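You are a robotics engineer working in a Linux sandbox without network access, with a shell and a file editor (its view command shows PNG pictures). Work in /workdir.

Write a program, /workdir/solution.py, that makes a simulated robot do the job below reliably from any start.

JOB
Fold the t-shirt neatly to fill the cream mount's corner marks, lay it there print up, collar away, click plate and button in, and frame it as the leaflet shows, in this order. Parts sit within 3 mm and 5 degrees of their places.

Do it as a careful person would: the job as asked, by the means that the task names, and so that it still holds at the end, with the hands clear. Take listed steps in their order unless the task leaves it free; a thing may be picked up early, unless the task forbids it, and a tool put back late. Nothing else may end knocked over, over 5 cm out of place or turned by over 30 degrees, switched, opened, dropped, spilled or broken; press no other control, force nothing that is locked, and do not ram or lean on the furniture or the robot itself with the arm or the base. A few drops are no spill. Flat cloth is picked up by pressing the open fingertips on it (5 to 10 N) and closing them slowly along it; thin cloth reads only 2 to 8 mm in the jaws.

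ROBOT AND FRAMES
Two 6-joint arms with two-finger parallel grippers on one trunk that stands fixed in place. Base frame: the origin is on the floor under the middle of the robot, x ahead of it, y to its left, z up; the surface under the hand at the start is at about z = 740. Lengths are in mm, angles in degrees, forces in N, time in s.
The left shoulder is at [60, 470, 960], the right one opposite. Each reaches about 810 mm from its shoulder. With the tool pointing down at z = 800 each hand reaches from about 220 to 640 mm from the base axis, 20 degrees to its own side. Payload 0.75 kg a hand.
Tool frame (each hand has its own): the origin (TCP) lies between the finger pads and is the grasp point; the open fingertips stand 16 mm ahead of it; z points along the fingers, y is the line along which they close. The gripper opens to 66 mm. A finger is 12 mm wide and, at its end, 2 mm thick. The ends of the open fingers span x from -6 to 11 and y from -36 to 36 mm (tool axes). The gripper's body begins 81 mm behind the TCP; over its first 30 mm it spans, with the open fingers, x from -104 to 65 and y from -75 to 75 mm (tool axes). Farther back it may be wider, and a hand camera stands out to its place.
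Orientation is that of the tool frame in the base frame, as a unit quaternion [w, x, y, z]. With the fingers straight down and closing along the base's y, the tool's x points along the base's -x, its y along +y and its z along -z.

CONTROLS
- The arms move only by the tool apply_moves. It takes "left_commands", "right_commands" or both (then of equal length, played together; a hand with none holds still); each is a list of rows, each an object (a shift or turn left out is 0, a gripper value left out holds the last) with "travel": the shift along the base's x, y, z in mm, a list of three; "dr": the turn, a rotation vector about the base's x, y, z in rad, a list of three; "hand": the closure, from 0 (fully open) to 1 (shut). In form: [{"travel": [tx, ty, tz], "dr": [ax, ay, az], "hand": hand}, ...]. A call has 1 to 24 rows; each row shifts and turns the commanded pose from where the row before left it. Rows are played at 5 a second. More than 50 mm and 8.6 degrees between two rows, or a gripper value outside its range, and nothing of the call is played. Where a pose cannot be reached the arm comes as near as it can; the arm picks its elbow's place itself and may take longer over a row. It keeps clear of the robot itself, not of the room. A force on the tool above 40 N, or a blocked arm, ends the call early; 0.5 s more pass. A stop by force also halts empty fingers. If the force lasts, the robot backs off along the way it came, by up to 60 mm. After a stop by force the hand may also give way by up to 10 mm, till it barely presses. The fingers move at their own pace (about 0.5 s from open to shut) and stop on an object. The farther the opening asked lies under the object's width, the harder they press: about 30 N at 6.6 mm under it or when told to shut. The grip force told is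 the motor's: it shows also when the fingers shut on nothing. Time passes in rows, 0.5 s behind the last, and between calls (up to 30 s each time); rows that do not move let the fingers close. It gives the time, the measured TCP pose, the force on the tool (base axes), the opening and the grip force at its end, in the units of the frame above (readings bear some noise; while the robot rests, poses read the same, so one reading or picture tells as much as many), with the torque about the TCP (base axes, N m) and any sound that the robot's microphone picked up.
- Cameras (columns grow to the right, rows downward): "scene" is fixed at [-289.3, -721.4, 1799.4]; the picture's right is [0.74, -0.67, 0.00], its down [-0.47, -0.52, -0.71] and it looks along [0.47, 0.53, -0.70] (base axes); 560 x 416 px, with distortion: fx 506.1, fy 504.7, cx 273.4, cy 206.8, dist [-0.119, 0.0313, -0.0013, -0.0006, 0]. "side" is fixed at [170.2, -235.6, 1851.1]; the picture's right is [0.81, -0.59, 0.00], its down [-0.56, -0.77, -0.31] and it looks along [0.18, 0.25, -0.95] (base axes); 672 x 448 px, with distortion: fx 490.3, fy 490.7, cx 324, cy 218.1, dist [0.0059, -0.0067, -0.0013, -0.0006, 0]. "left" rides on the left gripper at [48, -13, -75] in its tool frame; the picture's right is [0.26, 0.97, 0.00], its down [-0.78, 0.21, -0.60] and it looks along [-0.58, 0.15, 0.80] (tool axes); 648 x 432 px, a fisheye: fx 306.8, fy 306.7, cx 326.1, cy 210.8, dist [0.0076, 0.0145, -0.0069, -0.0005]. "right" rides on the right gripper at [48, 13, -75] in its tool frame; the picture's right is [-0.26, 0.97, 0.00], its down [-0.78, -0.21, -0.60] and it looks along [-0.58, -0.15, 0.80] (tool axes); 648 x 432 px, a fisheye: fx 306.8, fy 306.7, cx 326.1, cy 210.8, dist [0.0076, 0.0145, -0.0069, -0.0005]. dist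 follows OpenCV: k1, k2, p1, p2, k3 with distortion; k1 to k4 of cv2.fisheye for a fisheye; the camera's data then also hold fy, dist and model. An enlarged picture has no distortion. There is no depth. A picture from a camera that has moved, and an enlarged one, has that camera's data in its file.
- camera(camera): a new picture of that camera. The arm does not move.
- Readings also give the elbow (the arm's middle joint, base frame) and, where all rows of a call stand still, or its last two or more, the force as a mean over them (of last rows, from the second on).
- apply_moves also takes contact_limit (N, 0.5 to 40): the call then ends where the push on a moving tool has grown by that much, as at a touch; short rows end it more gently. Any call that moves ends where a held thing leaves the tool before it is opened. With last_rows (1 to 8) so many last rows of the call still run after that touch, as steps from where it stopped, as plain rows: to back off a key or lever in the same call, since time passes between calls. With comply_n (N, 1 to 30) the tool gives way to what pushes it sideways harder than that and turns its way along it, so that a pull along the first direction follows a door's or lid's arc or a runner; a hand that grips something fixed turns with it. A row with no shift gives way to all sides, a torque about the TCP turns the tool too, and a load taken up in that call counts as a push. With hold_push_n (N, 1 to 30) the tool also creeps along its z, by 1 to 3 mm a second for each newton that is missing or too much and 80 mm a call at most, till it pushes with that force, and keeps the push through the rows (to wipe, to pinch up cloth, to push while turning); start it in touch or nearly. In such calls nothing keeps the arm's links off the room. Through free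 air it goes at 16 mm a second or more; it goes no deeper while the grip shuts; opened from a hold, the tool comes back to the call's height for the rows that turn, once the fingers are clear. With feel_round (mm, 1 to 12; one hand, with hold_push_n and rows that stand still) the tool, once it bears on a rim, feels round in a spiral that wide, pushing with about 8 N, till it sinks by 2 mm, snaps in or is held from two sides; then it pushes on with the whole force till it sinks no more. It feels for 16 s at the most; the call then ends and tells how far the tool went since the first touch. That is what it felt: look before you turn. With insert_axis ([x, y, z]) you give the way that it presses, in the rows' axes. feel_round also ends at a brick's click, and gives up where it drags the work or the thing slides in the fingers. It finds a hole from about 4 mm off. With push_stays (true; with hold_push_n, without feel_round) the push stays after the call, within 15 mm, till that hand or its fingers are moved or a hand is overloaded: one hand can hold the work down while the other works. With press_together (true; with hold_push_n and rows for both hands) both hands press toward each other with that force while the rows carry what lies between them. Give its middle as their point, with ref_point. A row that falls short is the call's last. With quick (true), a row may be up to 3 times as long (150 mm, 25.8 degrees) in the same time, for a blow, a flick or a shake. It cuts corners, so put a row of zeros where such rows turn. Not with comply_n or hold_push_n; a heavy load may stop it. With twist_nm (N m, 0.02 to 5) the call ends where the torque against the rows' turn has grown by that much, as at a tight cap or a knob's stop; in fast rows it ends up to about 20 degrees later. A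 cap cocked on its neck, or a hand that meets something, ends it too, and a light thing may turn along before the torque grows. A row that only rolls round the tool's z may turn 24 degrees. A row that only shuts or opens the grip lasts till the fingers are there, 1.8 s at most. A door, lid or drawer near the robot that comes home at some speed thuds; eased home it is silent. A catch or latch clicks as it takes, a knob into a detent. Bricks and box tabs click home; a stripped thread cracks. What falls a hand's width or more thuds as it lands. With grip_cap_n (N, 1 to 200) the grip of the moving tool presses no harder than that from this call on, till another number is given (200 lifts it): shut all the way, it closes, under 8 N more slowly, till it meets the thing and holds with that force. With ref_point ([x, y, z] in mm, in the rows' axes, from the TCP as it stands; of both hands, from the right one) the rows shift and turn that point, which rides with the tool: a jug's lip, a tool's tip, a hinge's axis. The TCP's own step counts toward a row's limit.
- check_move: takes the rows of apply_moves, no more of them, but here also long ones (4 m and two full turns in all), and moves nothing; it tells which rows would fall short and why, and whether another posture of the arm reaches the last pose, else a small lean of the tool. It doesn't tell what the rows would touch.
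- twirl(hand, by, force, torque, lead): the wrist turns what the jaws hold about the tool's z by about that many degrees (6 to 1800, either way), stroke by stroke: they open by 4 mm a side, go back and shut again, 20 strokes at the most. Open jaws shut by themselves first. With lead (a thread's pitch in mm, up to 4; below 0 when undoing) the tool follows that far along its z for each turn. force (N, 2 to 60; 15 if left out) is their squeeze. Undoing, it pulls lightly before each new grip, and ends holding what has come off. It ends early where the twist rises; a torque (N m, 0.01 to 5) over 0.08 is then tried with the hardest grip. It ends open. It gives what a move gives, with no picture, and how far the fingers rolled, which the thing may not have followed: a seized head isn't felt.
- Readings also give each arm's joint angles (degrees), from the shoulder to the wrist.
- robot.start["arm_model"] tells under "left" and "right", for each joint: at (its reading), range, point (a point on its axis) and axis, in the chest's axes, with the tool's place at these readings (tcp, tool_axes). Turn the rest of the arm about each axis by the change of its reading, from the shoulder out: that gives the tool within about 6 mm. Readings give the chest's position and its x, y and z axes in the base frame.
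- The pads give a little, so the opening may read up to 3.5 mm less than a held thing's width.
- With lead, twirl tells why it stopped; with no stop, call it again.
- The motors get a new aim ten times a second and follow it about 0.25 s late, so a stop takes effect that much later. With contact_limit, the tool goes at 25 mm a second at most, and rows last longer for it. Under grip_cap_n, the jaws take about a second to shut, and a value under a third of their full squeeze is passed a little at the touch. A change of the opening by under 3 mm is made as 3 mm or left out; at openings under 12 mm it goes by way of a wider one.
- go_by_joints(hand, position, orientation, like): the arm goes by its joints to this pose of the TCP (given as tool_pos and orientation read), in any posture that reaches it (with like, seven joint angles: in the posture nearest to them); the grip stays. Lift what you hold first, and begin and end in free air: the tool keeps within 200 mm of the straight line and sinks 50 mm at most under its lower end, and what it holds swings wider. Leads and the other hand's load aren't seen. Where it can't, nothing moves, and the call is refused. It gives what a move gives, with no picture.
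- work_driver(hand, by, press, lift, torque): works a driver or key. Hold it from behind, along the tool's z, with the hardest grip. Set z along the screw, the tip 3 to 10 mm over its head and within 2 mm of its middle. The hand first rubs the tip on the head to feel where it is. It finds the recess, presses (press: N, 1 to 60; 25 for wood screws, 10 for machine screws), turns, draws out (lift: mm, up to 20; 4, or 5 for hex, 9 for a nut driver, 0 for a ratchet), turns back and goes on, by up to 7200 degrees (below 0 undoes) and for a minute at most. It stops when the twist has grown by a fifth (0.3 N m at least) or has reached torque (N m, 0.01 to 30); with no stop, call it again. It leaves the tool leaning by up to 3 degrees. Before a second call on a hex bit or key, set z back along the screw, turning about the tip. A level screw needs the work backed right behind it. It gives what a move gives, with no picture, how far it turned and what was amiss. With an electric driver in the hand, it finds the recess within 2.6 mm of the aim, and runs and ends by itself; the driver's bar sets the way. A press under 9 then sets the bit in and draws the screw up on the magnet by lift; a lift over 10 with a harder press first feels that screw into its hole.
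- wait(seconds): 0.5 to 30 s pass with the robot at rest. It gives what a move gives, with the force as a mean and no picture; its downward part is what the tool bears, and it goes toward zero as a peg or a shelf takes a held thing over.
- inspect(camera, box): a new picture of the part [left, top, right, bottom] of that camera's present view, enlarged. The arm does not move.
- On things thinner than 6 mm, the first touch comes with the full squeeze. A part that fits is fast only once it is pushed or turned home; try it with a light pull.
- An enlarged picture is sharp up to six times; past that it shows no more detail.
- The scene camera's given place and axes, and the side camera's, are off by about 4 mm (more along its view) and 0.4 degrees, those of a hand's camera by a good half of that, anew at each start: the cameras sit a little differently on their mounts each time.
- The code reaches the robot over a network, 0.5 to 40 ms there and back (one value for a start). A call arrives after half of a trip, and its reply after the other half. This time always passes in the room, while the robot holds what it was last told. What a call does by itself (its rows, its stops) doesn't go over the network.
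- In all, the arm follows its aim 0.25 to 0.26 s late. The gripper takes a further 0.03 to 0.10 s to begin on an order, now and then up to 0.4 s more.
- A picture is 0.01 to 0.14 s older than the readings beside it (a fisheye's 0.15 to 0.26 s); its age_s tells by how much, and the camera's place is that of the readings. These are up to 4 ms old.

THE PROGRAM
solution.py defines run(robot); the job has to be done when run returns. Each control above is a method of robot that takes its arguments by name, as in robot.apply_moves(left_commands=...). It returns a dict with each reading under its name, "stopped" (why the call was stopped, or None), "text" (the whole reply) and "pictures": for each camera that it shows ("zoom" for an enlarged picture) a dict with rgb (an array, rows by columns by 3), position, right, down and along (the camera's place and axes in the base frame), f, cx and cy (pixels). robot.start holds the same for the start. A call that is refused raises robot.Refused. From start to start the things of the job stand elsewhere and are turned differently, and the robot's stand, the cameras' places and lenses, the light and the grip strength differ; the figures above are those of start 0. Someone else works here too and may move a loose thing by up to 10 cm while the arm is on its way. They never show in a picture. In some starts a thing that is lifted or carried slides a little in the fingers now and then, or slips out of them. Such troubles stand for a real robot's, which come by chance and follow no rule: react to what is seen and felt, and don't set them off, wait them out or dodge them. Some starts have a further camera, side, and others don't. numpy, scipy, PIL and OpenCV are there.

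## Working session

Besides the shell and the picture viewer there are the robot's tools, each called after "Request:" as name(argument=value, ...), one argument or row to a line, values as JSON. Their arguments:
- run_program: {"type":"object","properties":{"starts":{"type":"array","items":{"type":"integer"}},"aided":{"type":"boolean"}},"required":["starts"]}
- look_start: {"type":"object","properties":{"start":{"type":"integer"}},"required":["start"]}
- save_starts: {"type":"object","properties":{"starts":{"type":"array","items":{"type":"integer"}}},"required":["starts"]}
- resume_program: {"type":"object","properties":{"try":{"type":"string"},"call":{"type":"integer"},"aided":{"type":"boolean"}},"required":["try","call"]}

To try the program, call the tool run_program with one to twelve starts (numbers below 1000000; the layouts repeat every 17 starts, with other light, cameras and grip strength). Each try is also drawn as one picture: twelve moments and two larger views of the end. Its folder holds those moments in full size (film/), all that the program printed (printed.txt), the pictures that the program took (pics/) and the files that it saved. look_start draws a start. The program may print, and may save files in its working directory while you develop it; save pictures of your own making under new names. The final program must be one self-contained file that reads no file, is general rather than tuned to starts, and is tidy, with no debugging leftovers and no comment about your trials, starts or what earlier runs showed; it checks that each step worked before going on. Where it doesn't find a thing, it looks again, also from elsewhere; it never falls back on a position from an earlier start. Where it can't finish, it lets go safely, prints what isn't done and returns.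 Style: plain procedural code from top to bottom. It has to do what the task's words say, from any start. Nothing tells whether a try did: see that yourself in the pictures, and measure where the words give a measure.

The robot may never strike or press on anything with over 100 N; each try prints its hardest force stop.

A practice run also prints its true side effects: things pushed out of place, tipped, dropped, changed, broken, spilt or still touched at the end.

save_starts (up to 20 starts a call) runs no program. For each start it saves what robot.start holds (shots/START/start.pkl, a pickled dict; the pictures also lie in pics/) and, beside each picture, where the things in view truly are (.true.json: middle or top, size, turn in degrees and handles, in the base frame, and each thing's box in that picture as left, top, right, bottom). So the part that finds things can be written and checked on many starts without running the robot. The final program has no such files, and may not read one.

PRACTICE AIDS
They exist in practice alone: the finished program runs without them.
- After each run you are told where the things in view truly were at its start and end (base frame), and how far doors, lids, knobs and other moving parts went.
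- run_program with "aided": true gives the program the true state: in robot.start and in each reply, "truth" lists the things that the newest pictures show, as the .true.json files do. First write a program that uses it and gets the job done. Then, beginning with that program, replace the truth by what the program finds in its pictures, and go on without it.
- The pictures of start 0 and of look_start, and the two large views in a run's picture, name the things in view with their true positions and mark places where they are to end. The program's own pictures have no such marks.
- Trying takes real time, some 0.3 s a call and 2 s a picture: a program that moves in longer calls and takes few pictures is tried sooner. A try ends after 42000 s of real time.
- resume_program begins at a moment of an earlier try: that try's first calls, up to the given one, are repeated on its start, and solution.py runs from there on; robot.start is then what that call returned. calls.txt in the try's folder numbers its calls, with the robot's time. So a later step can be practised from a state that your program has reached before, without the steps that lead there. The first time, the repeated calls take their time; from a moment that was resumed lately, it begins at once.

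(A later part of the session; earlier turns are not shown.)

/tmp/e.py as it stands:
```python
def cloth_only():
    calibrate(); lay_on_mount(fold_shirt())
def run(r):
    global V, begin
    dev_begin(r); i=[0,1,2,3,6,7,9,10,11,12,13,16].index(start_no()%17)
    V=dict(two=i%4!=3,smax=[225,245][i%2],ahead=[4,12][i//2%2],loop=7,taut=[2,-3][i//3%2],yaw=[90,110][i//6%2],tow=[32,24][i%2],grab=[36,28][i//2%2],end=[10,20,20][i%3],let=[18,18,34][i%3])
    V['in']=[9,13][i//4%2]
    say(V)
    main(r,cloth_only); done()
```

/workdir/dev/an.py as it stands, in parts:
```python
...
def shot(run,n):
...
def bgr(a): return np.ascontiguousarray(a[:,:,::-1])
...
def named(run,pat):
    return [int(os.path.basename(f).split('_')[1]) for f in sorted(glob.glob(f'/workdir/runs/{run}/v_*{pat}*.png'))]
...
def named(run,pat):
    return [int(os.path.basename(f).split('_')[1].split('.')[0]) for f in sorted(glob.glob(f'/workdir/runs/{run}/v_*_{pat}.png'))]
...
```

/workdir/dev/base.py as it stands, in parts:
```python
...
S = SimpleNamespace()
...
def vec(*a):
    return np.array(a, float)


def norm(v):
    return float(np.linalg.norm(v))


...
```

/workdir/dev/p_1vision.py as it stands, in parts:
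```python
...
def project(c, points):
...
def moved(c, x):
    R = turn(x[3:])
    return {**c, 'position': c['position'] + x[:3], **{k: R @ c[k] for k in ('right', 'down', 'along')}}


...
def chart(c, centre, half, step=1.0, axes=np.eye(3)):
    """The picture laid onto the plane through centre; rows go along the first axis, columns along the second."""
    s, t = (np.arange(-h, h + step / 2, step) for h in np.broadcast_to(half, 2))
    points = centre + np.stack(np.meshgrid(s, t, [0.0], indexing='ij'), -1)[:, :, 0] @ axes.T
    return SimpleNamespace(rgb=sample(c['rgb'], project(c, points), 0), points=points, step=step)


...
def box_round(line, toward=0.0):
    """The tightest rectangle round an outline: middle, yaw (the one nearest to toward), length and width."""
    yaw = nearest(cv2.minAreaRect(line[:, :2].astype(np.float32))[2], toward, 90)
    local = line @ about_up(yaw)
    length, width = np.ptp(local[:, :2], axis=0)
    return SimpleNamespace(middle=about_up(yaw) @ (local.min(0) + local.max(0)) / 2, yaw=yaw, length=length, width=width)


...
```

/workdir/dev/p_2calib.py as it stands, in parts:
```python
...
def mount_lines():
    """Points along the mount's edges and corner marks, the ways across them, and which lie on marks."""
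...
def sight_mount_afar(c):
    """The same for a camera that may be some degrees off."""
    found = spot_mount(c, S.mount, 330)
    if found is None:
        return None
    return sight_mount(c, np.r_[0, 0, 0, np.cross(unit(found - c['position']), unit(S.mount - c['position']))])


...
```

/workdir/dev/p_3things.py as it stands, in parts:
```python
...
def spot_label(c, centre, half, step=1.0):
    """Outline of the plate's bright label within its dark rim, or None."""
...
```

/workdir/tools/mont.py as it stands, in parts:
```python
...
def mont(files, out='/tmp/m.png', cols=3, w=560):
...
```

View /tmp/m.png

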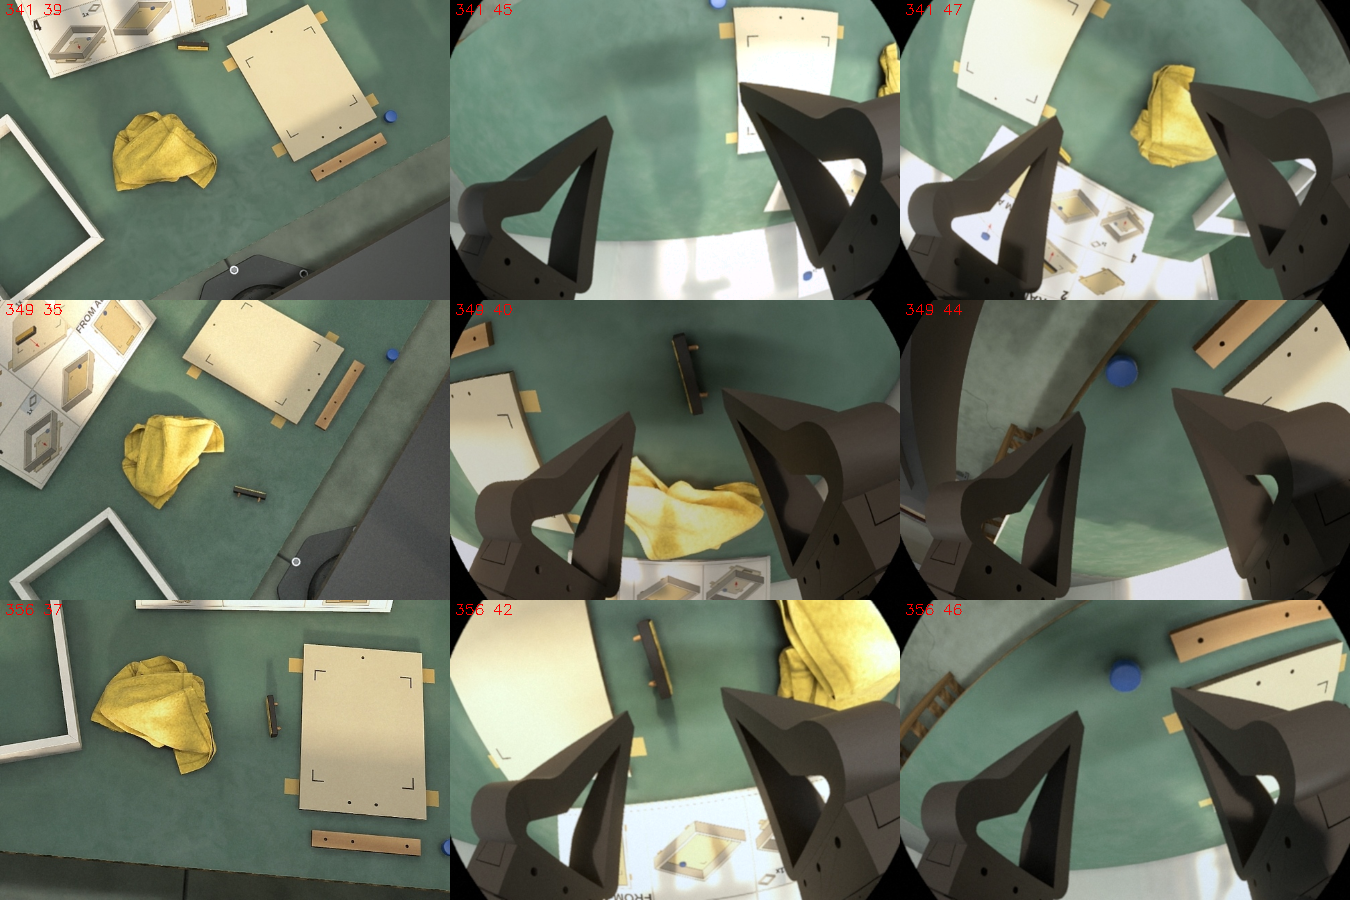

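```bash
cd /workdir; python3 tools/moves 050_start341 050_start349 050_start356 048_start315 | grep -v shirt; cat > /tmp/a.py <<'E'
exec(open('/workdir/dev/an.py').read())
for run,ns in (('050_start341',(28,29,39)),('050_start349',(24,25,35)),('050_start356',(26,27,28,37))):
  for n in ns:
    try: c=shot(run,n)
    except Exception as e: continue
    print(run,n,[t for t in c['_truth'] if 'plate' in t['name']], S.mount)
E
python3 /tmp/a.py; cat runs/050_start341/calls.txt | sed -n 26,38p | cut -c1-200
```

```text
050_start341
  plate 29 -> 38 [593.0, -114.0, 748.0] [680.0, -94.0, 750.0]
  frame 57 -> 64 [546.0, 377.0, 764.0] [547.0, 405.0, 764.0]
  frame 83 -> 90 [547.0, 405.0, 764.0] [557.0, 489.0, 764.0]
  frame 109 -> 116 [557.0, 489.0, 764.0] [884.0, 1175.0, 24.0]
050_start349
  plate 25 -> 34 [387.0, -53.0, 748.0] [380.0, 18.0, 750.0]
  frame 49 -> 58 [482.0, 337.0, 764.0] [487.0, 380.0, 764.0]
  frame 70 -> 77 [487.0, 380.0, 764.0] [489.0, 465.0, 764.0]
  frame 92 -> 100 [489.0, 465.0, 764.0] [688.0, 1279.0, 24.0]
050_start356
  frame 51 -> 58 [556.0, 330.0, 764.0] [557.0, 403.0, 764.0]
  frame 73 -> 80 [557.0, 403.0, 764.0] [570.0, 487.0, 764.0]
  frame 95 -> 103 [570.0, 487.0, 764.0] [589.0, 548.0, 764.0]
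048_start315
050_start341 28 [{'name': 'keepsake plate', 'centre': [593.0, -114.0, 748.0], 'size': [64.0, 20.0, 17.0], 'yaw': -100.0, 'tilt': 0, 'foot_top_z': [740.0, 757.0]}] [ 511.4 -248.7  749. ]
050_start341 29 [{'name': 'keepsake plate', 'centre': [593.0, -114.0, 748.0], 'size': [64.0, 20.0, 17.0], 'yaw': -100.0, 'tilt': 0, 'foot_top_z': [740.0, 757.0]}] [ 511.4 -248.7  749. ]
050_start341 39 [{'name': 'keepsake plate', 'centre': [680.0, -94.0, 750.0], 'size': [64.0, 20.0, 17.0], 'yaw': -121.0, 'tilt': 90, 'foot_top_z': [740.0, 760.0]}] [ 511.4 -248.7  749. ]
050_start349 24 [{'name': 'keepsake plate', 'centre': [387.0, -53.0, 748.0], 'size': [64.0, 20.0, 17.0], 'yaw': -170.0, 'tilt': 0, 'foot_top_z': [740.0, 757.0]}] [ 509.5 -251.2  749. ]
050_start349 25 [{'name': 'keepsake plate', 'centre': [387.0, -53.0, 748.0], 'size': [64.0, 20.0, 17.0], 'yaw': -170.0, 'tilt': 0, 'foot_top_z': [740.0, 757.0]}] [ 509.5 -251.2  749. ]
050_start349 35 [{'name': 'keepsake plate', 'centre': [380.0, 18.0, 750.0], 'size': [64.0, 20.0, 17.0], 'yaw': -162.0, 'tilt': 90, 'foot_top_z': [740.0, 760.0]}] [ 509.5 -251.2  749. ]
050_start356 26 [{'name': 'keepsake plate', 'centre': [515.0, -100.0, 748.0], 'size': [64.0, 20.0, 17.0], 'yaw': 8.0, 'tilt': 0, 'foot_top_z': [740.0, 757.0]}] [ 508.8 -248.3  749. ]
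050_start356 27 [{'name': 'keepsake plate', 'centre': [515.0, -100.0, 748.0], 'size': [64.0, 20.0, 17.0], 'yaw': 8.0, 'tilt': 0, 'foot_top_z': [740.0, 757.0]}] [ 508.8 -248.3  749. ]
050_start356 37 [{'name': 'keepsake plate', 'centre': [517.0, -108.0, 750.0], 'size': [64.0, 20.0, 17.0], 'yaw': 9.0, 'tilt': 90, 'foot_top_z': [740.0, 760.0]}] [ 508.8 -248.3  749. ]
26 32.3 s inspect
27 36.5 s apply_moves
28 36.5 s camera
29 36.6 s inspect
30 37.5 s apply_moves
31 39.0 s apply_moves
32 40.5 s apply_moves
33 42.1 s apply_moves
34 43.4 s apply_moves
35 44.9 s apply_moves
36 46.1 s apply_moves
37 50.2 s apply_moves
38 50.2 s inspect
```

```bash
cd /workdir; cp /tmp/e.py dev/e050.txt; mkdir -p old/dev8 && cp dev/*.py old/dev8/; tools/b <<'E'
def run(r):
    for cam in ('right','side'):
        rep=r.camera(camera=cam)
        print(cam,[ (t['centre'],t['tilt'],t['yaw']) for t in rep['truth'] if 'plate' in t['name']])
E
```

```text
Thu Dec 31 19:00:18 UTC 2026
```

Request:
resume_program(
  try="050_start349",
  call=27,
  aided=true,
)

```text
start 349: the program ran to its end; ended at 35 s after 2 calls; force stops 0; side effects: none; picture: runs/051_start349/film.png
truly, at the start (base frame, mm): yellow baby t-shirt middle [558.0, 34.0, 763.0], its own corners (two of the hem, then the upper outer ends) [[622.0, -2.0, 775.0], [474.0, -34.0, 742.0], [525.0, 126.0, 741.0], [638.0, 18.0, 767.0]], the middle of its top edge [632.0, 3.0, 742.0], 25% lying open; open box frame middle [482.0, 337.0, 764.0], turned 70.0 degrees; keepsake plate middle [387.0, -53.0, 748.0], turned -170.0 degrees; keepsake button middle [286.0, -380.0, 748.0], turned -54.0 degrees; peg holder middle [333.0, -252.0, 744.0], turned -90.0 degrees
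truly, at the end (base frame, mm): yellow baby t-shirt middle [558.0, 34.0, 763.0], its own corners (two of the hem, then the upper outer ends) [[622.0, -2.0, 775.0], [474.0, -34.0, 742.0], [525.0, 126.0, 741.0], [638.0, 18.0, 767.0]], the middle of its top edge [632.0, 3.0, 742.0], 25% lying open; open box frame middle [482.0, 337.0, 764.0], turned 70.0 degrees; keepsake plate middle [380.0, 18.0, 750.0], turned -162.0 degrees; keepsake button middle [286.0, -380.0, 748.0], turned -54.0 degrees; peg holder middle [333.0, -252.0, 744.0], turned -90.0 degrees; leaflet middle [830.0, 14.0, 873.0], turned -89.0 degrees
right [([380.0, 18.0, 750.0], 90, -162.0)]
side [([380.0, 18.0, 750.0], 90, -162.0)]
```

Request:
resume_program(
  try="050_start341",
  call=33,
  aided=true,
)

```text
start 341: the program ran to its end; ended at 42 s after 2 calls; force stops 0; side effects: none; picture: runs/052_start341/film.png
truly, at the start (base frame, mm): yellow baby t-shirt middle [513.0, 73.0, 763.0], its own corners (two of the hem, then the upper outer ends) [[569.0, 24.0, 775.0], [417.0, 23.0, 742.0], [499.0, 169.0, 741.0], [588.0, 41.0, 767.0]], the middle of its top edge [579.0, 28.0, 742.0], 25% lying open; open box frame middle [546.0, 377.0, 764.0], turned -80.0 degrees; keepsake plate middle [593.0, -114.0, 748.0], turned -100.0 degrees; keepsake button middle [363.0, -364.0, 748.0], turned 170.0 degrees; peg holder middle [333.0, -252.0, 744.0], turned -90.0 degrees
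truly, at the end (base frame, mm): yellow baby t-shirt middle [513.0, 73.0, 763.0], its own corners (two of the hem, then the upper outer ends) [[569.0, 24.0, 775.0], [417.0, 23.0, 742.0], [499.0, 169.0, 741.0], [588.0, 41.0, 767.0]], the middle of its top edge [579.0, 28.0, 742.0], 25% lying open; open box frame middle [546.0, 377.0, 764.0], turned -80.0 degrees; keepsake plate middle [680.0, -94.0, 750.0], turned -121.0 degrees; keepsake button middle [363.0, -364.0, 748.0], turned 170.0 degrees; leaflet middle [815.0, -32.0, 873.0], turned -99.0 degrees; peg holder middle [333.0, -252.0, 744.0], turned -90.0 degrees
right [([680.0, -94.0, 750.0], 90, -121.0)]
side [([680.0, -94.0, 750.0], 90, -121.0)]
```

```bash
cd /workdir; W=220 tools/g 50 '^(heap|pinch|scoop|hem|caught|moved|flat|STUCK)' 340; ls runs/050_start340/v_*; cat > /tmp/a.py <<'E'
exec(open('/workdir/dev/an.py').read())
ims=[]
c=shot('050_start356',named('050_start356','sightpart')[0])
m=chart(c,vec(514,-101,757),42,0.25); line=spot_label(c,vec(514,-101,757),42,0.25); b=box_round(line); print(b)
im=bgr(m.rgb)
for p in line[::3]: cv2.circle(im,(int((p[1]+101+42)*4),int((p[0]-514+42)*4)),0,(0,0,255))
ims.append(im)
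run='050_start340'
for pat in ('findheap','hasmoved','caught','held','findlaid'):
  for n in named(run,pat)[-1:]:
    c=shot(run,n); ims.append(cv2.resize(bgr(c['rgb']),(450,int(450*c['rgb'].shape[0]/c['rgb'].shape[1]))))
mont(ims,cols=3,w=450)
E
python3 /tmp/a.py
```

```text
== 050_start340
heap [339.7 10.5 745. ] 48.4 [-2.4 -4.2 -5. ] [170.4 0.6 -5. ] [1.5 3.8]
moved 0
pinch [(left, ([357.4, 6.5, 741. ]), ([-0.5, -8.4, 7.5]), 16, 8.2)]
scoop 0 [2.6 2.2 4.5] 0.0
scoop 1 [2.4 0.3 2.9] 0.0
scoop 2 [ 0.6 2.2 -0.8] 0.0
scoop 3 [ 2.1 0.4 -1.8] 1.4
hem 3.1 1.4
caught (([-13.9, -10.7, -2.1]), ([22.1, -4.7, -9.1]), ([ -2.5, 4.1, -17.6]))
flat [204.7 -34.5 745. ] 21.9 49524 [ 32.8 83.3 112.7] [[-102, 43, 113, 61, 58], [119, 125, 130, 123, 61]]
STUCK the shirt does not lie flat
STUCK the shirt does not lie flat
runs/050_start340/v_024_findframe.png
runs/050_start340/v_028_sightpart.png
runs/050_start340/v_034_sightpart.png
runs/050_start340/v_044_sightfromside.png
runs/050_start340/v_046_sightfromside.png
runs/050_start340/v_057_sightpart.png
runs/050_start340/v_059_findheap.png
runs/050_start340/v_061_findheap.png
runs/050_start340/v_063_hasmoved.png
runs/050_start340/v_088_held.png
runs/050_start340/v_093_findlaid.png
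namespace(middle=array([ 504. , -104.4,  757. ]), yaw=8.880660057067871, length=np.float64(55.44445655332015), width=np.float64(15.020870741778737))
```

View /tmp/m.png

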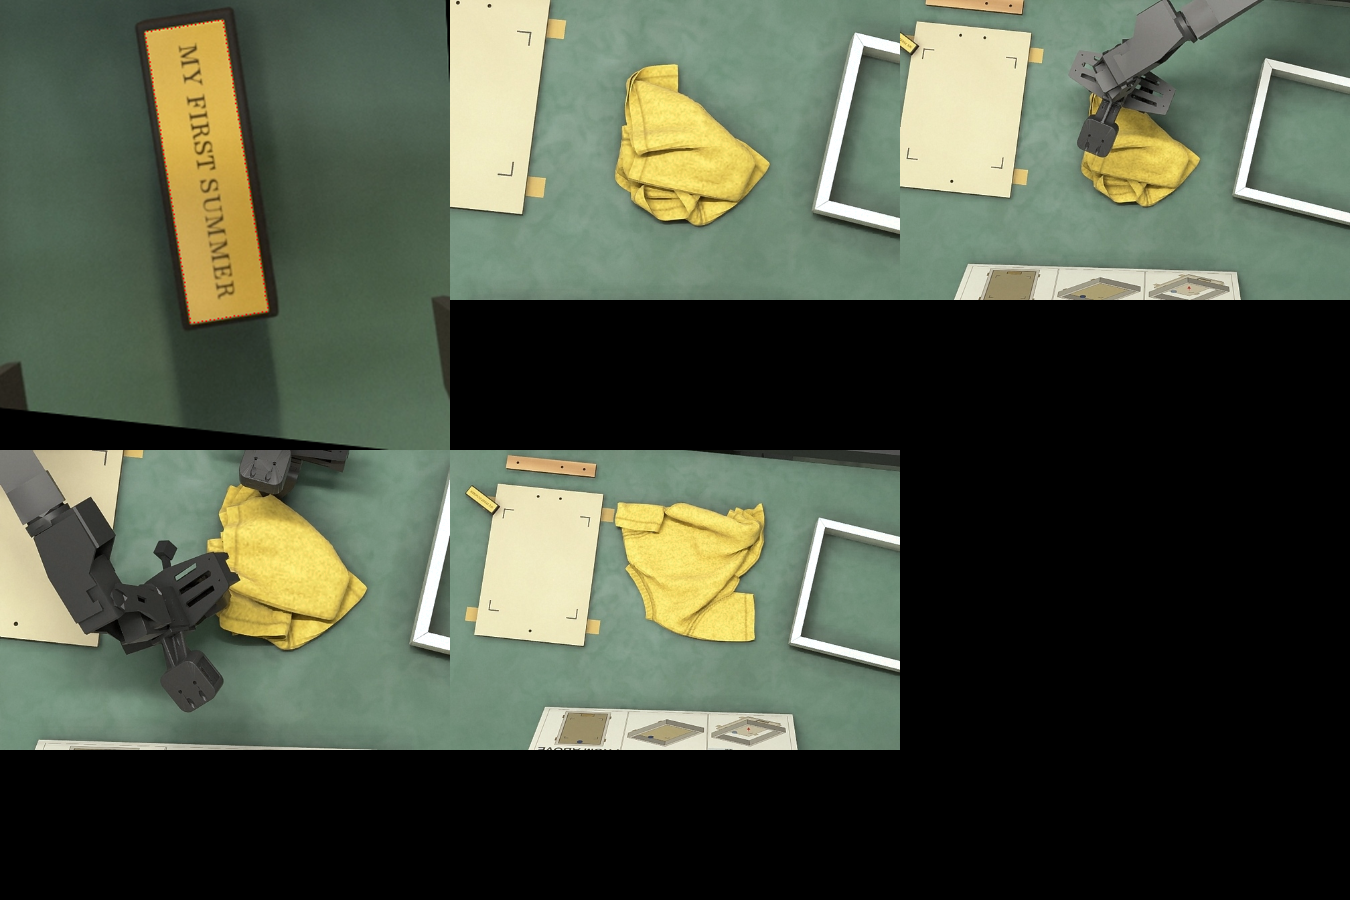

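```bash
cd /workdir; W=200 tools/l 50 356 | sed -n 24,36p; W=200 tools/l 50 340 | grep -A34 '^heap' ; cat > /tmp/a.py <<'E'
exec(open('/workdir/dev/an.py').read())
for n in (26,27):
    c=shot('050_start356',n); print(c['position'],c.get('age_s'),c['_now']['right_tool_pos'], S.arm_error['right'], S.lens_error['right'])
c=shot('050_start340',63); print([t for t in c['_truth'] if 'shirt' in t['name']],S.mount); np.set_printoptions(precision=3); print(S.arm_error)
E
python3 /tmp/a.py
```

```text
#22 inspect side real 1.7/73
#23 inspect side real 0.9/73
#24 inspect side real 0.7/74
#25 {right: 17} real 5.1/79 t=35.2 | r [516, -97, 814] e[-0.9, 2.6, -4.1] F[3, 2, 1] g46.9
#26 camera {camera: right} real 1.2/81
#27 inspect right real 1.1/82
words 0.36
part plate [ -1.9 142.9 -4.5] 1 9 TRUE tilt 0 err [ -7. -5.2 -12. ]
#28 {right: 1} real 1.4/83 t=36.1 | r [508, -106, 780] e[-2.5, -1.2, -3.8] F[19, 16, -4] g33.0
#29 {right: 5} real 3.0/86 t=37.6 | r [514, -104, 760] e[3.4, 0.5, 4.9] F[-7, -5, 4] g33.0
#30 {right: 5} real 3.0/89 t=39.2 | r [509, -104, 755] e[-1.4, 0.9, 0.4] F[-4, -1, 4] g33.0
#31 {right: 5} real 2.9/92 t=40.7 | r [510, -106, 753] e[-0.3, -0.7, -2.0] F[3, 3, 2] g33.0
#32 {right: 4} real 2.8/95 t=42.0 | r [509, -103, 740] e[-1.0, 2.6, 3.6] F[-15, -10, 6] g33.0
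heap [339.7 10.5 745. ] 48.4 [-2.4 -4.2 -5. ] [170.4 0.6 -5. ] [1.5 3.8]
#62 {left: 16} real 10.4/228 t=89.3 | l [353, 6, 828] e[-1.4, -1.2, -1.9] F[-10, 14, -1] g35.7
#63 inspect side real 1.2/229
moved 0
#64 {left: 3} real 11.0/240 t=90.5 | l [358, 9, 754] e[0.9, 2.4, -1.4] F[1, -2, 3] g35.7
#65 {left: 1} real 21.7/262 t=91.2 | l [359, 6, 753] e[1.1, -0.9, -1.9] F[-9, 14, 2] g35.7
#66 {left: 10} real 61.8/324 t=93.8 | l [357, -2, 749] e[-0.5, -8.4, 7.5] F[-1, 1, 16] g8.2
pinch [(left, ([357.4, 6.5, 741. ]), ([-0.5, -8.4, 7.5]), 16, 8.2)]
#67 {left: 2} real 45.4/369 t=95.2 | l [366, 7, 753] e[-0.8, 9.1, -11.7] F[-10, 12, 2] g3.1
#68 {left: 6} real 39.0/408 t=96.9 | l [343, 12, 758] e[2.6, 1.2, -7.5] F[4, -9, -3] g3.1
#69 {right: 16} real 106.5/515 t=100.7 | r [487, -20, 802] e[-0.3, 2.6, 1.0] F[-3, -2, 2] g37.4
#70 {right: 1} real 16.4/531 t=101.4 | r [490, -27, 797] e[2.7, -3.6, -3.5] F[18, 14, -4] g37.4
#71 {right: 1} real 15.9/547 t=102.2 | r [483, -23, 797] e[-3.6, 0.3, -3.7] F[16, 11, -5] g37.4
#72 {right: 9} real 52.9/600 t=104.5 | r [486, -16, 770] e[2.6, 2.2, 4.5] F[0, 0, 2] g0.0
scoop 0 [2.6 2.2 4.5] 0.0
#73 {right: 2} real 21.0/621 t=105.4 | r [482, -18, 814] e[-1.6, -0.4, -1.6] F[-2, -1, -6] g0.0
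#74 {right: 3} real 21.0/642 t=106.6 | r [488, -18, 804] e[2.9, 2.2, 7.6] F[3, 2, 4] g41.1
#75 {right: 1} real 12.5/655 t=107.3 | r [483, -22, 792] e[-2.1, -1.5, -4.2] F[-14, -10, 2] g41.1
#76 {right: 1} real 12.7/667 t=108.0 | r [484, -22, 791] e[-1.3, -1.3, -5.1] F[20, 14, -5] g41.1
#77 {right: 9} real 42.4/710 t=110.6 | r [485, -15, 764] e[2.4, 0.3, 2.9] F[-7, -7, 3] g0.0
scoop 1 [2.4 0.3 2.9] 0.0
#78 {right: 2} real 15.5/725 t=111.5 | r [482, -16, 809] e[-0.6, -0.5, -2.4] F[0, 0, -5] g0.0
#79 {right: 3} real 21.2/747 t=112.7 | r [482, -17, 795] e[-1.5, 0.5, 2.7] F[-17, -12, 2] g43.5
#80 {right: 1} real 16.1/763 t=113.4 | r [486, -19, 793] e[1.7, -0.8, 0.6] F[-13, -10, 3] g43.5
#81 {right: 9} real 330.7/1093 t=130.2 | r [481, -11, 756] e[0.6, 2.2, -0.8] F[-1, -1, 2] g0.0
scoop 2 [ 0.6 2.2 -0.8] 0.0
#82 {right: 2} real 16.3/1110 t=131.1 | r [479, -13, 803] e[-1.5, -0.6, -3.9] F[-1, 0, -7] g0.0
#83 {right: 3} real 17.9/1128 t=132.2 | r [483, -14, 794] e[0.6, 1.8, 6.5] F[-7, -4, 2] g47.3
#84 {right: 1} real 14.4/1142 t=133.0 | r [484, -15, 790] e[1.7, 0.5, 2.3] F[1, 0, 4] g47.3
#85 {right: 1} real 15.7/1158 t=133.7 | r [481, -18, 783] e[-1.2, -2.7, -4.1] F[-15, -11, 3] g47.3
#86 {right: 9} real 61.6/1219 t=136.7 | r [481, -10, 751] e[2.1, 0.4, -1.8] F[6, 2, 0] g1.4
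scoop 3 [ 2.1 0.4 -1.8] 1.4
#87 {right: 2} real 16.4/1236 t=137.6 | r [477, -11, 801] e[-2.3, -1.0, -1.4] F[-1, -2, -5] g1.4
hem 3.1 1.4
#88 inspect side real 1.8/1238
[469.7 -92.5 905.6] 0.184 [518.5, -98.4, 831.1] [-0.   0.   0.   0.1 -0.  -0.  -5.3 -4.8  1.4] [-1.3 -0.7  0.8 -0.  -0.  -0. ]
[469.9 -92.2 906.4] 0.187 [518.5, -98.4, 831.1] [-0.   0.   0.   0.1 -0.  -0.  -5.3 -4.8  1.4] [-1.3 -0.7  0.8 -0.  -0.  -0. ]
[{'name': 'yellow baby t-shirt', 'centre': [451.0, 34.0, 763.0], 'corners': [[342.0, 16.0, 748.0], [488.0, -46.0, 742.0], [536.0, 66.0, 748.0], [453.0, 141.0, 743.0]], 'top_z': 810.0, 'own_corners': [[493.0, -27.0, 775.0], [345.0, 8.0, 742.0], [461.0, 130.0, 741.0], [516.0, -16.0, 767.0]], 'lies_open': 0.25, 'neck': [504.0, -27.0, 742.0]}] [ 409.4 -250.7  749. ]
{'left': array([-0.09 ,  0.007,  0.006,  0.095, -0.021, -0.052,  4.894,  8.009,  9.306]), 'right': array([-0.004,  0.003,  0.004,  0.009, -0.002,  0.026,  0.154, -3.187,  2.113])}
```

```bash
cd /workdir; cat > /tmp/a.py <<'E'
import pickle,glob,os,numpy as np,re
for rn in (49,50):
  for d in sorted(glob.glob('/workdir/runs/%03d_*'%rn)):
    fs=sorted(glob.glob(d+'/shots/*.pkl'),key=lambda f:int(os.path.basename(f)[:-4])); prev=None; out=[]
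    for f in fs:
        s=pickle.load(open(f,'rb')); n=int(os.path.basename(f)[:-4])
        if s['name']=='right':
            if prev and prev[0]==n-1: out.append(np.linalg.norm(np.array(s['cam']['position'])-prev[1]))
            prev=(n,np.array(s['cam']['position']))
    L=open(d+'/log.txt').read()
    F={h:np.array([[float(x) for x in m.split(',')] for m in re.findall(r'\| %s \[[^]]*\] e\[[^]]*\] F\[([^]]*)\]'%h,L)]) for h in 'lr'}
    E={h:np.array([[float(x) for x in m.split(',')] for m in re.findall(r'\| %s \[[^]]*\] e\[([^]]*)\]'%h,L)]) for h in 'lr'}
    print(os.path.basename(d),np.round(out[:10],1),'F75',[np.percentile(np.linalg.norm(F[h][:,:2],axis=1),75).round() for h in 'lr'],'E50',[np.percentile(np.linalg.norm(E[h],axis=1),50).round(1) for h in 'lr'])
E
python3 /tmp/a.py | sed 's/np.float64//g'
```

```text
049_start323 [0.1 0.1 0.  0.2 0.1 0.  0.  0.  0.  0.4] F75 [(13.0), (9.0)] E50 [(3.4), (2.5)]
049_start324 [0.  0.3 0.  0.  0.  0.  0.  0.  0.  0.1] F75 [(16.0), (11.0)] E50 [(3.2), (3.2)]
049_start325 [0.  0.  0.  0.2 0.  0.2 0.  0.  0.  0.1] F75 [(13.0), (10.0)] E50 [(3.3), (3.0)]
049_start326 [0.  0.1 0.  0.1 0.  0.1 0.  0.1 0.  0.1] F75 [(9.0), (11.0)] E50 [(3.5), (3.6)]
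049_start327 [0.1 0.  0.  0.  0.  0.1 0.  0.5 0.  0. ] F75 [(13.0), (13.0)] E50 [(3.6), (3.4)]
049_start328 [0.  0.  0.  0.1 0.  0.  0.1 0. ] F75 [(14.0), (9.0)] E50 [(5.3), (2.8)]
049_start331 [0.  0.  0.1 0.  0.1 0.  0.  0.1 0.  0. ] F75 [(16.0), (9.0)] E50 [(4.6), (2.9)]
049_start332 [0.1 0.  0.  0.1 0.  0.1 0.  0.  0.1 0. ] F75 [(18.0), (11.0)] E50 [(3.9), (3.1)]
049_start335 [0.  0.1 0.  0.1 0.  0.  0.  0.1 0.1 0. ] F75 [(11.0), (11.0)] E50 [(2.6), (2.0)]
049_start336 [0.  0.  0.  0.1 0.  0.1 0.1 0.  0.1 0. ] F75 [(9.0), (9.0)] E50 [(2.6), (2.3)]
049_start337 [0.  0.1 0.1 0.1 0.  0.1 0.  0.1] F75 [(15.0), (11.0)] E50 [(4.0), (3.5)]
049_start338 [0.1 0.  0.2 0.1 0.  0.  0.  0.1 0.  0. ] F75 [(15.0), (9.0)] E50 [(5.0), (3.1)]
050_start340 [0.2 0.  0.  0.1] F75 [(16.0), (10.0)] E50 [(3.5), (2.5)]
050_start341 [0.  0.1 0.  0.  0. ] F75 [(7.0), (10.0)] E50 [(2.8), (1.8)]
050_start342 [0.  0.  0.  0.  0.  0.1] F75 [(14.0), (12.0)] E50 [(3.2), (3.1)]
050_start343 [0.1 0.  0.1 0.5 0.  0. ] F75 [(7.0), (13.0)] E50 [(3.3), (3.3)]
050_start346 [0.2 0.  0.  0.1 0.  0.1] F75 [(12.0), (10.0)] E50 [(3.5), (3.0)]
050_start347 [0.1 0.1 0.  0. ] F75 [(15.0), (11.0)] E50 [(3.7), (3.5)]
050_start349 [0.1 0.  0.  0.  0. ] F75 [(9.0), (10.0)] E50 [(3.8), (3.2)]
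050_start350 [0.  0.  0.2 0.1 0.  0.4] F75 [(13.0), (11.0)] E50 [(3.3), (3.6)]
050_start351 [0.1 0.  0.  0.  0.1 0. ] F75 [(17.0), (12.0)] E50 [(4.0), (3.2)]
050_start352 [0.1 0.1 0.3 0. ] F75 [(12.0), (17.0)] E50 [(3.3), (3.0)]
050_start353 [0.  0.1 0.  0.2 0.  0. ] F75 [(14.0), (9.0)] E50 [(4.1), (2.3)]
050_start356 [0.9 0.1 0.  0.  0. ] F75 [(5.0), (8.0)] E50 [(2.6), (2.6)]
```

```bash
cd /workdir; cat > /tmp/a.py <<'E'
import pickle,glob,os,numpy as np,re
np.set_printoptions(precision=1,suppress=True,linewidth=200)
for rn in (48,49,50):
  for d in sorted(glob.glob('/workdir/runs/%03d_*'%rn)):
    fs=sorted(glob.glob(d+'/shots/*.pkl'),key=lambda f:int(os.path.basename(f)[:-4]))
    s=pickle.load(open(fs[-1],'rb'))['S']
    print(os.path.basename(d)[9:],*[np.r_[np.degrees(s['arm_error'][h][:6]),s['arm_error'][h][6:]] for h in ('left','right')])
E
python3 /tmp/a.py;  W=200 tools/l 50 340 | head -24
```

```text
306 [-1.6  0.1  0.   4.1 -0.6  0.8  0.3 -4.4 -2. ] [-0.3  0.   0.1  0.6  0.2  1.1  1.1 -1.1  0.2]
307 [-0.2 -0.  -0.   0.6 -1.5  0.8 -2.4 -3.9 -1.2] [ 0.   0.1 -0.  -0.8 -1.   2.8 -2.5 -0.9 -0.3]
308 [ 0.3 -0.  -0.  -0.4  1.2  2.2  4.7 -2.9 -0.2] [ 1.4  0.2  0.1 -4.5 -1.7 -2.3 -4.9  2.9  2.4]
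309 [ 0.5 -0.1 -0.  -1.2  1.  -0.3  0.2 -0.6 -1. ] [-0.6  0.1 -0.1  2.4  0.6  1.4  0.  -2.2  0.7]
310 [ 0.5 -0.  -0.  -0.5 -0.4 -3.4 -1.4 -3.  -2.1] [-0.2 -0.   0.2  1.  -2.   0.1 -3.  -1.5  0.8]
311 [ 0.7 -0.2 -0.1 -3.6 -2.6 -0.5 -3.2  0.4  2.1] [ 0.4  0.1  0.  -2.1 -2.5  0.1 -4.7 -1.4  0.3]
313 [ 0.2 -0.1 -0.1 -1.9 -2.6 -0.2 -7.6  1.3 -0.2] [ 0.5  0.  -0.1 -2.   1.6 -2.5  3.6  0.6  0. ]
314 [-0.3 -0.  -0.  -0.1 -2.8 -2.3 -4.1 -1.2  0. ] [ 0.1  0.1  0.2 -0.9 -2.1  0.7 -3.1 -0.2  1.5]
315 [ 1.3  0.1  0.  -2.4 -1.3  2.1 -3.4 -0.5  1.6] [ 0.3  0.1 -0.1 -1.1 -0.3 -2.1  2.1  2.9 -1.3]
318 [ 0.3 -0.1 -0.  -0.3 -1.8  0.8 -5.4  0.1 -1.6] [-0.1 -0.1 -0.   1.6 -1.3 -4.3  0.8 -2.  -0. ]
320 [ 0.7 -0.2 -0.1 -3.7 -0.9  4.8 -0.2  1.6 -1.1] [ 0.5 -0.   0.2 -1.7 -1.6 -0.5 -6.2  0.4 -0. ]
321 [ 1.3 -0.1 -0.  -4.8  1.6 -2.8  2.6  2.5  1.1] [ 0.9  0.2  0.  -2.7  0.6 -0.8 -2.4  0.4  1.1]
323 [-1.5  0.1  0.   4.4 -0.6  1.1 -1.5 -2.9 -2.3] [-0.1 -0.1  0.   0.6  0.4  1.5  2.1  1.9 -0.9]
324 [-0.3 -0.1 -0.   0.8 -1.4  1.1 -1.3 -2.3 -1.7] [ 0.1  0.1 -0.  -0.9 -1.2  2.9 -2.1  0.1  1.2]
325 [ 0.2 -0.1 -0.  -0.4  1.4  2.   4.9 -2.6  0.3] [ 1.5  0.1  0.  -4.7 -1.6 -2.  -6.3  2.8  1.2]
326 [ 0.3 -0.   0.  -1.3  0.7 -0.6  4.   1.1 -0.9] [-0.6  0.1 -0.1  2.3  0.8  1.8  3.8 -1.8 -0.4]
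327 [ 0.   0.   0.  -0.2  0.1 -3.9  0.1 -3.5  0.4] [-0.3 -0.   0.2  1.2 -2.1 -0.1 -6.3 -3.1  0.4]
328 [ 0.4 -0.3 -0.2 -4.  -2.4 -1.  -1.2  4.   0.6] [ 0.5  0.1  0.1 -2.2 -2.6  0.  -7.3  0.8  0.5]
331 [-0.1 -0.1 -0.  -0.3 -2.4 -2.1 -3.5 -1.1 -0.5] [ 0.1  0.   0.2 -0.9 -1.9  0.3 -1.9  0.4  0.4]
332 [ 1.  -0.1 -0.1 -2.5 -1.1  2.4 -3.  -0.  -0.3] [ 0.2  0.2  0.1 -1.2 -0.6 -2.4 -1.   2.2  0.6]
335 [ 0.1 -0.1 -0.1 -0.3 -2.   0.1 -3.8  0.1 -2.2] [-0.2  0.  -0.1  1.6 -1.3 -4.7  0.5 -1.8  1.2]
336 [ 0.1  0.   0.   0.6 -0.4 -0.  -4.4 -2.  -1.7] [-0.   0.1  0.2  0.3  0.2 -2.2  0.8 -1.2  0.8]
337 [ 0.6 -0.1 -0.1 -3.5 -1.2  4.8  1.9  1.2 -0.8] [ 0.4  0.1  0.  -1.6 -1.5 -0.6 -4.4 -0.5 -0.1]
338 [ 1.6 -0.1 -0.1 -4.6  1.4 -2.4  0.7  1.8  1.5] [ 0.8  0.   0.  -2.9  0.7 -0.4 -1.   2.9 -0.4]
340 [-5.1  0.4  0.3  5.5 -1.2 -3.   4.9  8.   9.3] [-0.2  0.2  0.2  0.5 -0.1  1.5  0.2 -3.2  2.1]
341 [-0.5 -0.1 -0.   1.  -1.6  0.8 -0.9 -1.5 -2.4] [ 0.2  0.1 -0.  -0.7 -1.1  2.9 -1.5 -0.7  0.1]
342 [-0.1 -0.   0.  -0.5  1.2  1.6  7.3 -0.3 -0.3] [ 1.4  0.1  0.1 -4.6 -1.7 -2.2 -5.1  2.6  2.6]
343 [ 0.4 -0.   0.  -1.   0.7 -0.3  0.3 -1.8 -1.6] [-0.6  0.  -0.1  2.3  0.9  1.7  0.8 -3.2 -0.4]
346 [ 0.6 -0.1 -0.1 -2.9  1.2 -2.7  5.7  0.4  1.5] [-0.1  0.2 -0.1  0.3 -2.3 -2.  -6.9 -3.3  0. ]
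347 [ 0.1 -0.2 -0.1 -1.4 -2.6 -0.  -8.   2.3 -1.6] [ 0.6  0.2 -0.1 -1.9  1.4 -2.6  4.2  1.   0.5]
349 [ 0.6 -0.1 -0.1 -2.5 -1.   1.6 -0.4 -2.5  0.3] [ 0.4  0.1 -0.1 -1.1 -0.4 -2.2 -1.5 -3.   0.3]
350 [ 0.   0.   0.  -0.2 -0.5  2.  -3.3 -0.5 -2.8] [-0.5  0.   0.1  2.2  1.3 -0.8  4.  -1.9  0.9]
351 [ 0.2 -0.1 -0.  -1.1 -1.5  1.8 -2.   0.  -1.3] [ 0.5  0.1 -0.1 -2.1 -1.   2.7 -1.3  2.1 -0.5]
352 [ 0.2 -0.2 -0.1 -0.4 -1.7  0.6 -5.4  1.2 -1.9] [-0.3  0.1 -0.   1.6 -1.3 -4.7 -0.9 -1.3  1.2]
353 [  0.9  -0.8  -0.5   0.5   1.    0.7 -14.   -5.1  -1.7] [-0.1  0.1  0.1  0.2  0.3 -2.7  4.1  2.7 -0.2]
356 [ 1.3 -0.2 -0.  -4.   0.3 -1.   0.1  1.3 -0.7] [-1.   0.1  0.1  3.7 -2.  -1.1 -5.3 -4.8  1.4]
== 050_start340
{two: True, smax: 225, ahead: 4, loop: 7, taut: 2, yaw: 90, tow: 32, grab: 36, end: 10, let: 18, in: 9}
#1 {left: 14, right: 14} real 5.0/5 t=3.4 | l [169, 641, 1038] e[-1.0, 0.6, -1.8] F[-1, -5, -4] g66.0 | r [171, -640, 1040] e[1.0, 0.1, 0.2] F[-3, 5, -5] g66.0
#2 camera {camera: side} real 1.3/6
#3 inspect side real 0.6/7
#4 inspect scene real 0.6/8
#5 {right: 11} real 4.3/12 t=6.4 | r [257, -252, 918] e[-1.0, 0.2, -2.0] F[-4, -8, -2] g66.0
#6 camera {camera: right} real 1.8/14
#7 {right: 11} real 4.2/18 t=9.2 | r [387, -362, 930] e[-0.7, -0.4, -0.2] F[-8, -3, -3] g66.0
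#8 camera {camera: right} real 0.9/19
#9 {right: 23} real 12.0/31 t=14.4 | r [420, -50, 961] e[0.1, 1.9, 0.7] F[-14, -18, -6] g66.0
#10 camera {camera: right} real 2.5/34
#11 {right: 13} real 7.2/41 t=17.8 | r [258, -253, 989] e[0.2, -1.4, -1.2] F[4, 8, 2] g66.0
#12 camera {camera: right} real 1.1/42
#13 {right: 9} real 5.7/48 t=20.2 | r [168, -639, 1041] e[-2.3, 0.8, 0.5] F[-2, 4, -5] g66.0
#14 {left: 16} real 8.7/56 t=24.0 | l [370, 46, 990] e[0.1, -2.4, -0.2] F[-10, 15, -6] g66.0
#15 camera {camera: left} real 1.0/57
#16 {left: 4} real 3.1/61 t=25.4 | l [472, 61, 927] e[1.6, 3.0, -2.8] F[3, -4, 3] g66.0
#17 camera {camera: left} real 1.3/62
#18 {left: 5} real 2.8/65 t=27.0 | l [327, -16, 924] e[-2.9, -3.7, 3.5] F[-8, 15, -3] g66.0
#19 camera {camera: left} real 1.0/66
#20 {left: 6} real 2.5/68 t=28.9 | l [374, 50, 1060] e[4.3, 2.4, 0.5] F[13, -16, 8] g66.0
#21 camera {camera: left} real 1.0/69
#22 {left: 15} real 5.7/75 t=32.5 | l [168, 640, 1039] e[-2.4, -0.1, -0.8] F[-2, -4, -5] g66.0
```

```bash
cd /workdir; cat > /tmp/cal.py <<'E'
exec(open('/workdir/dev/an.py').read())
def cal_shots(run):
    ns=sorted(int(os.path.basename(f)[:-4]) for f in glob.glob(f'/workdir/runs/{run}/shots/*.pkl'))
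    out=[]
    for n in ns:
        c=shot(run,n)
        if abs(S.arm_error['left']).max()>0: break
        if hasattr(S,'mount') and S.mount is not None: out.append((n,c))
    return out
E
cat > /tmp/a.py <<'E'
exec(open('/tmp/cal.py').read())
ims=[]
for run in ('050_start340','050_start353','049_start323'):
  for n,_ in cal_shots(run):
    c=shot(run,n)
    if c['_name']!='left': continue
    r=sight_mount_afar(c)
    print(run,n,c['position'],None if r is None else (r[0][:3],np.degrees(r[0][3:]),np.sqrt(np.diag(r[1]))[:3]))
    im=bgr(c['rgb'])
    if r is not None:
        for u,v in project(moved(c,r[0]),mount_lines()[0]): cv2.circle(im,(int(u),int(v)),1,(0,0,255),-1)
    cv2.putText(im,run[-3:]+' %d'%n,(4,14),0,.5,(0,0,255)); ims.append(cv2.resize(im,(450,300),interpolation=cv2.INTER_AREA))
mont(ims,cols=4,w=450)
E
python3 /tmp/a.py
```

```text
050_start340 15 [ 351.    91.3 1080.9] (array([ -6. , -13.1,  -1.4]), array([ 1.8, -3.6, -2.2]), array([1.7, 0.7, 1.1]))
050_start340 17 [ 463.   114.8 1015.1] None
050_start340 19 [ 299.9   25.9 1014.3] (array([-44.7, -22.9,  15. ]), array([ 3.9, -6.2, -0.1]), array([1.9, 1.3, 1.6]))
050_start340 21 [ 349.4  103.3 1146. ] None
050_start353 13 [ 340.1   52.  1076.2] (array([-39.6,  -3.3,  21.2]), array([ 1.6, -2.4,  1.7]), array([2. , 1.1, 2.1]))
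050_start353 15 [ 448.3   79.8 1007.1] (array([-7.9,  2.7,  3.7]), array([-0.3, -0.6,  0.2]), array([2.2, 0.6, 1.8]))
050_start353 17 [ 287.8  -16.2 1005.8] (array([-8.6,  1.6,  0.7]), array([-0.4, -0.8, -0. ]), array([1. , 0.6, 1.3]))
049_start323 13 [ 351.7  105.5 1081.4] (array([ 2.9, -0.8,  1.6]), array([ 2.3, -3.9, -2.1]), array([1.7, 0.7, 1. ]))
049_start323 15 [ 465.6  121.6 1020.1] None
049_start323 17 [ 298.3   39.8 1005.6] (array([ 2.4,  1.7, -0.4]), array([ 1.6, -4.2, -2.9]), array([1. , 0.5, 0.9]))
049_start323 19 [ 350.4  109.4 1151.6] (array([ 1.5, -1.9,  2.8]), array([ 2.2, -3.8, -1. ]), array([2.4, 1.1, 1.6]))
049_start323 21 [ 456.   134.3 1081.9] None
049_start323 23 [ 297.5   38.2 1082.8] (array([ 0.9,  1.4, -0.6]), array([ 1.6, -4.2, -1.7]), array([1.5, 0.7, 1.4]))
```

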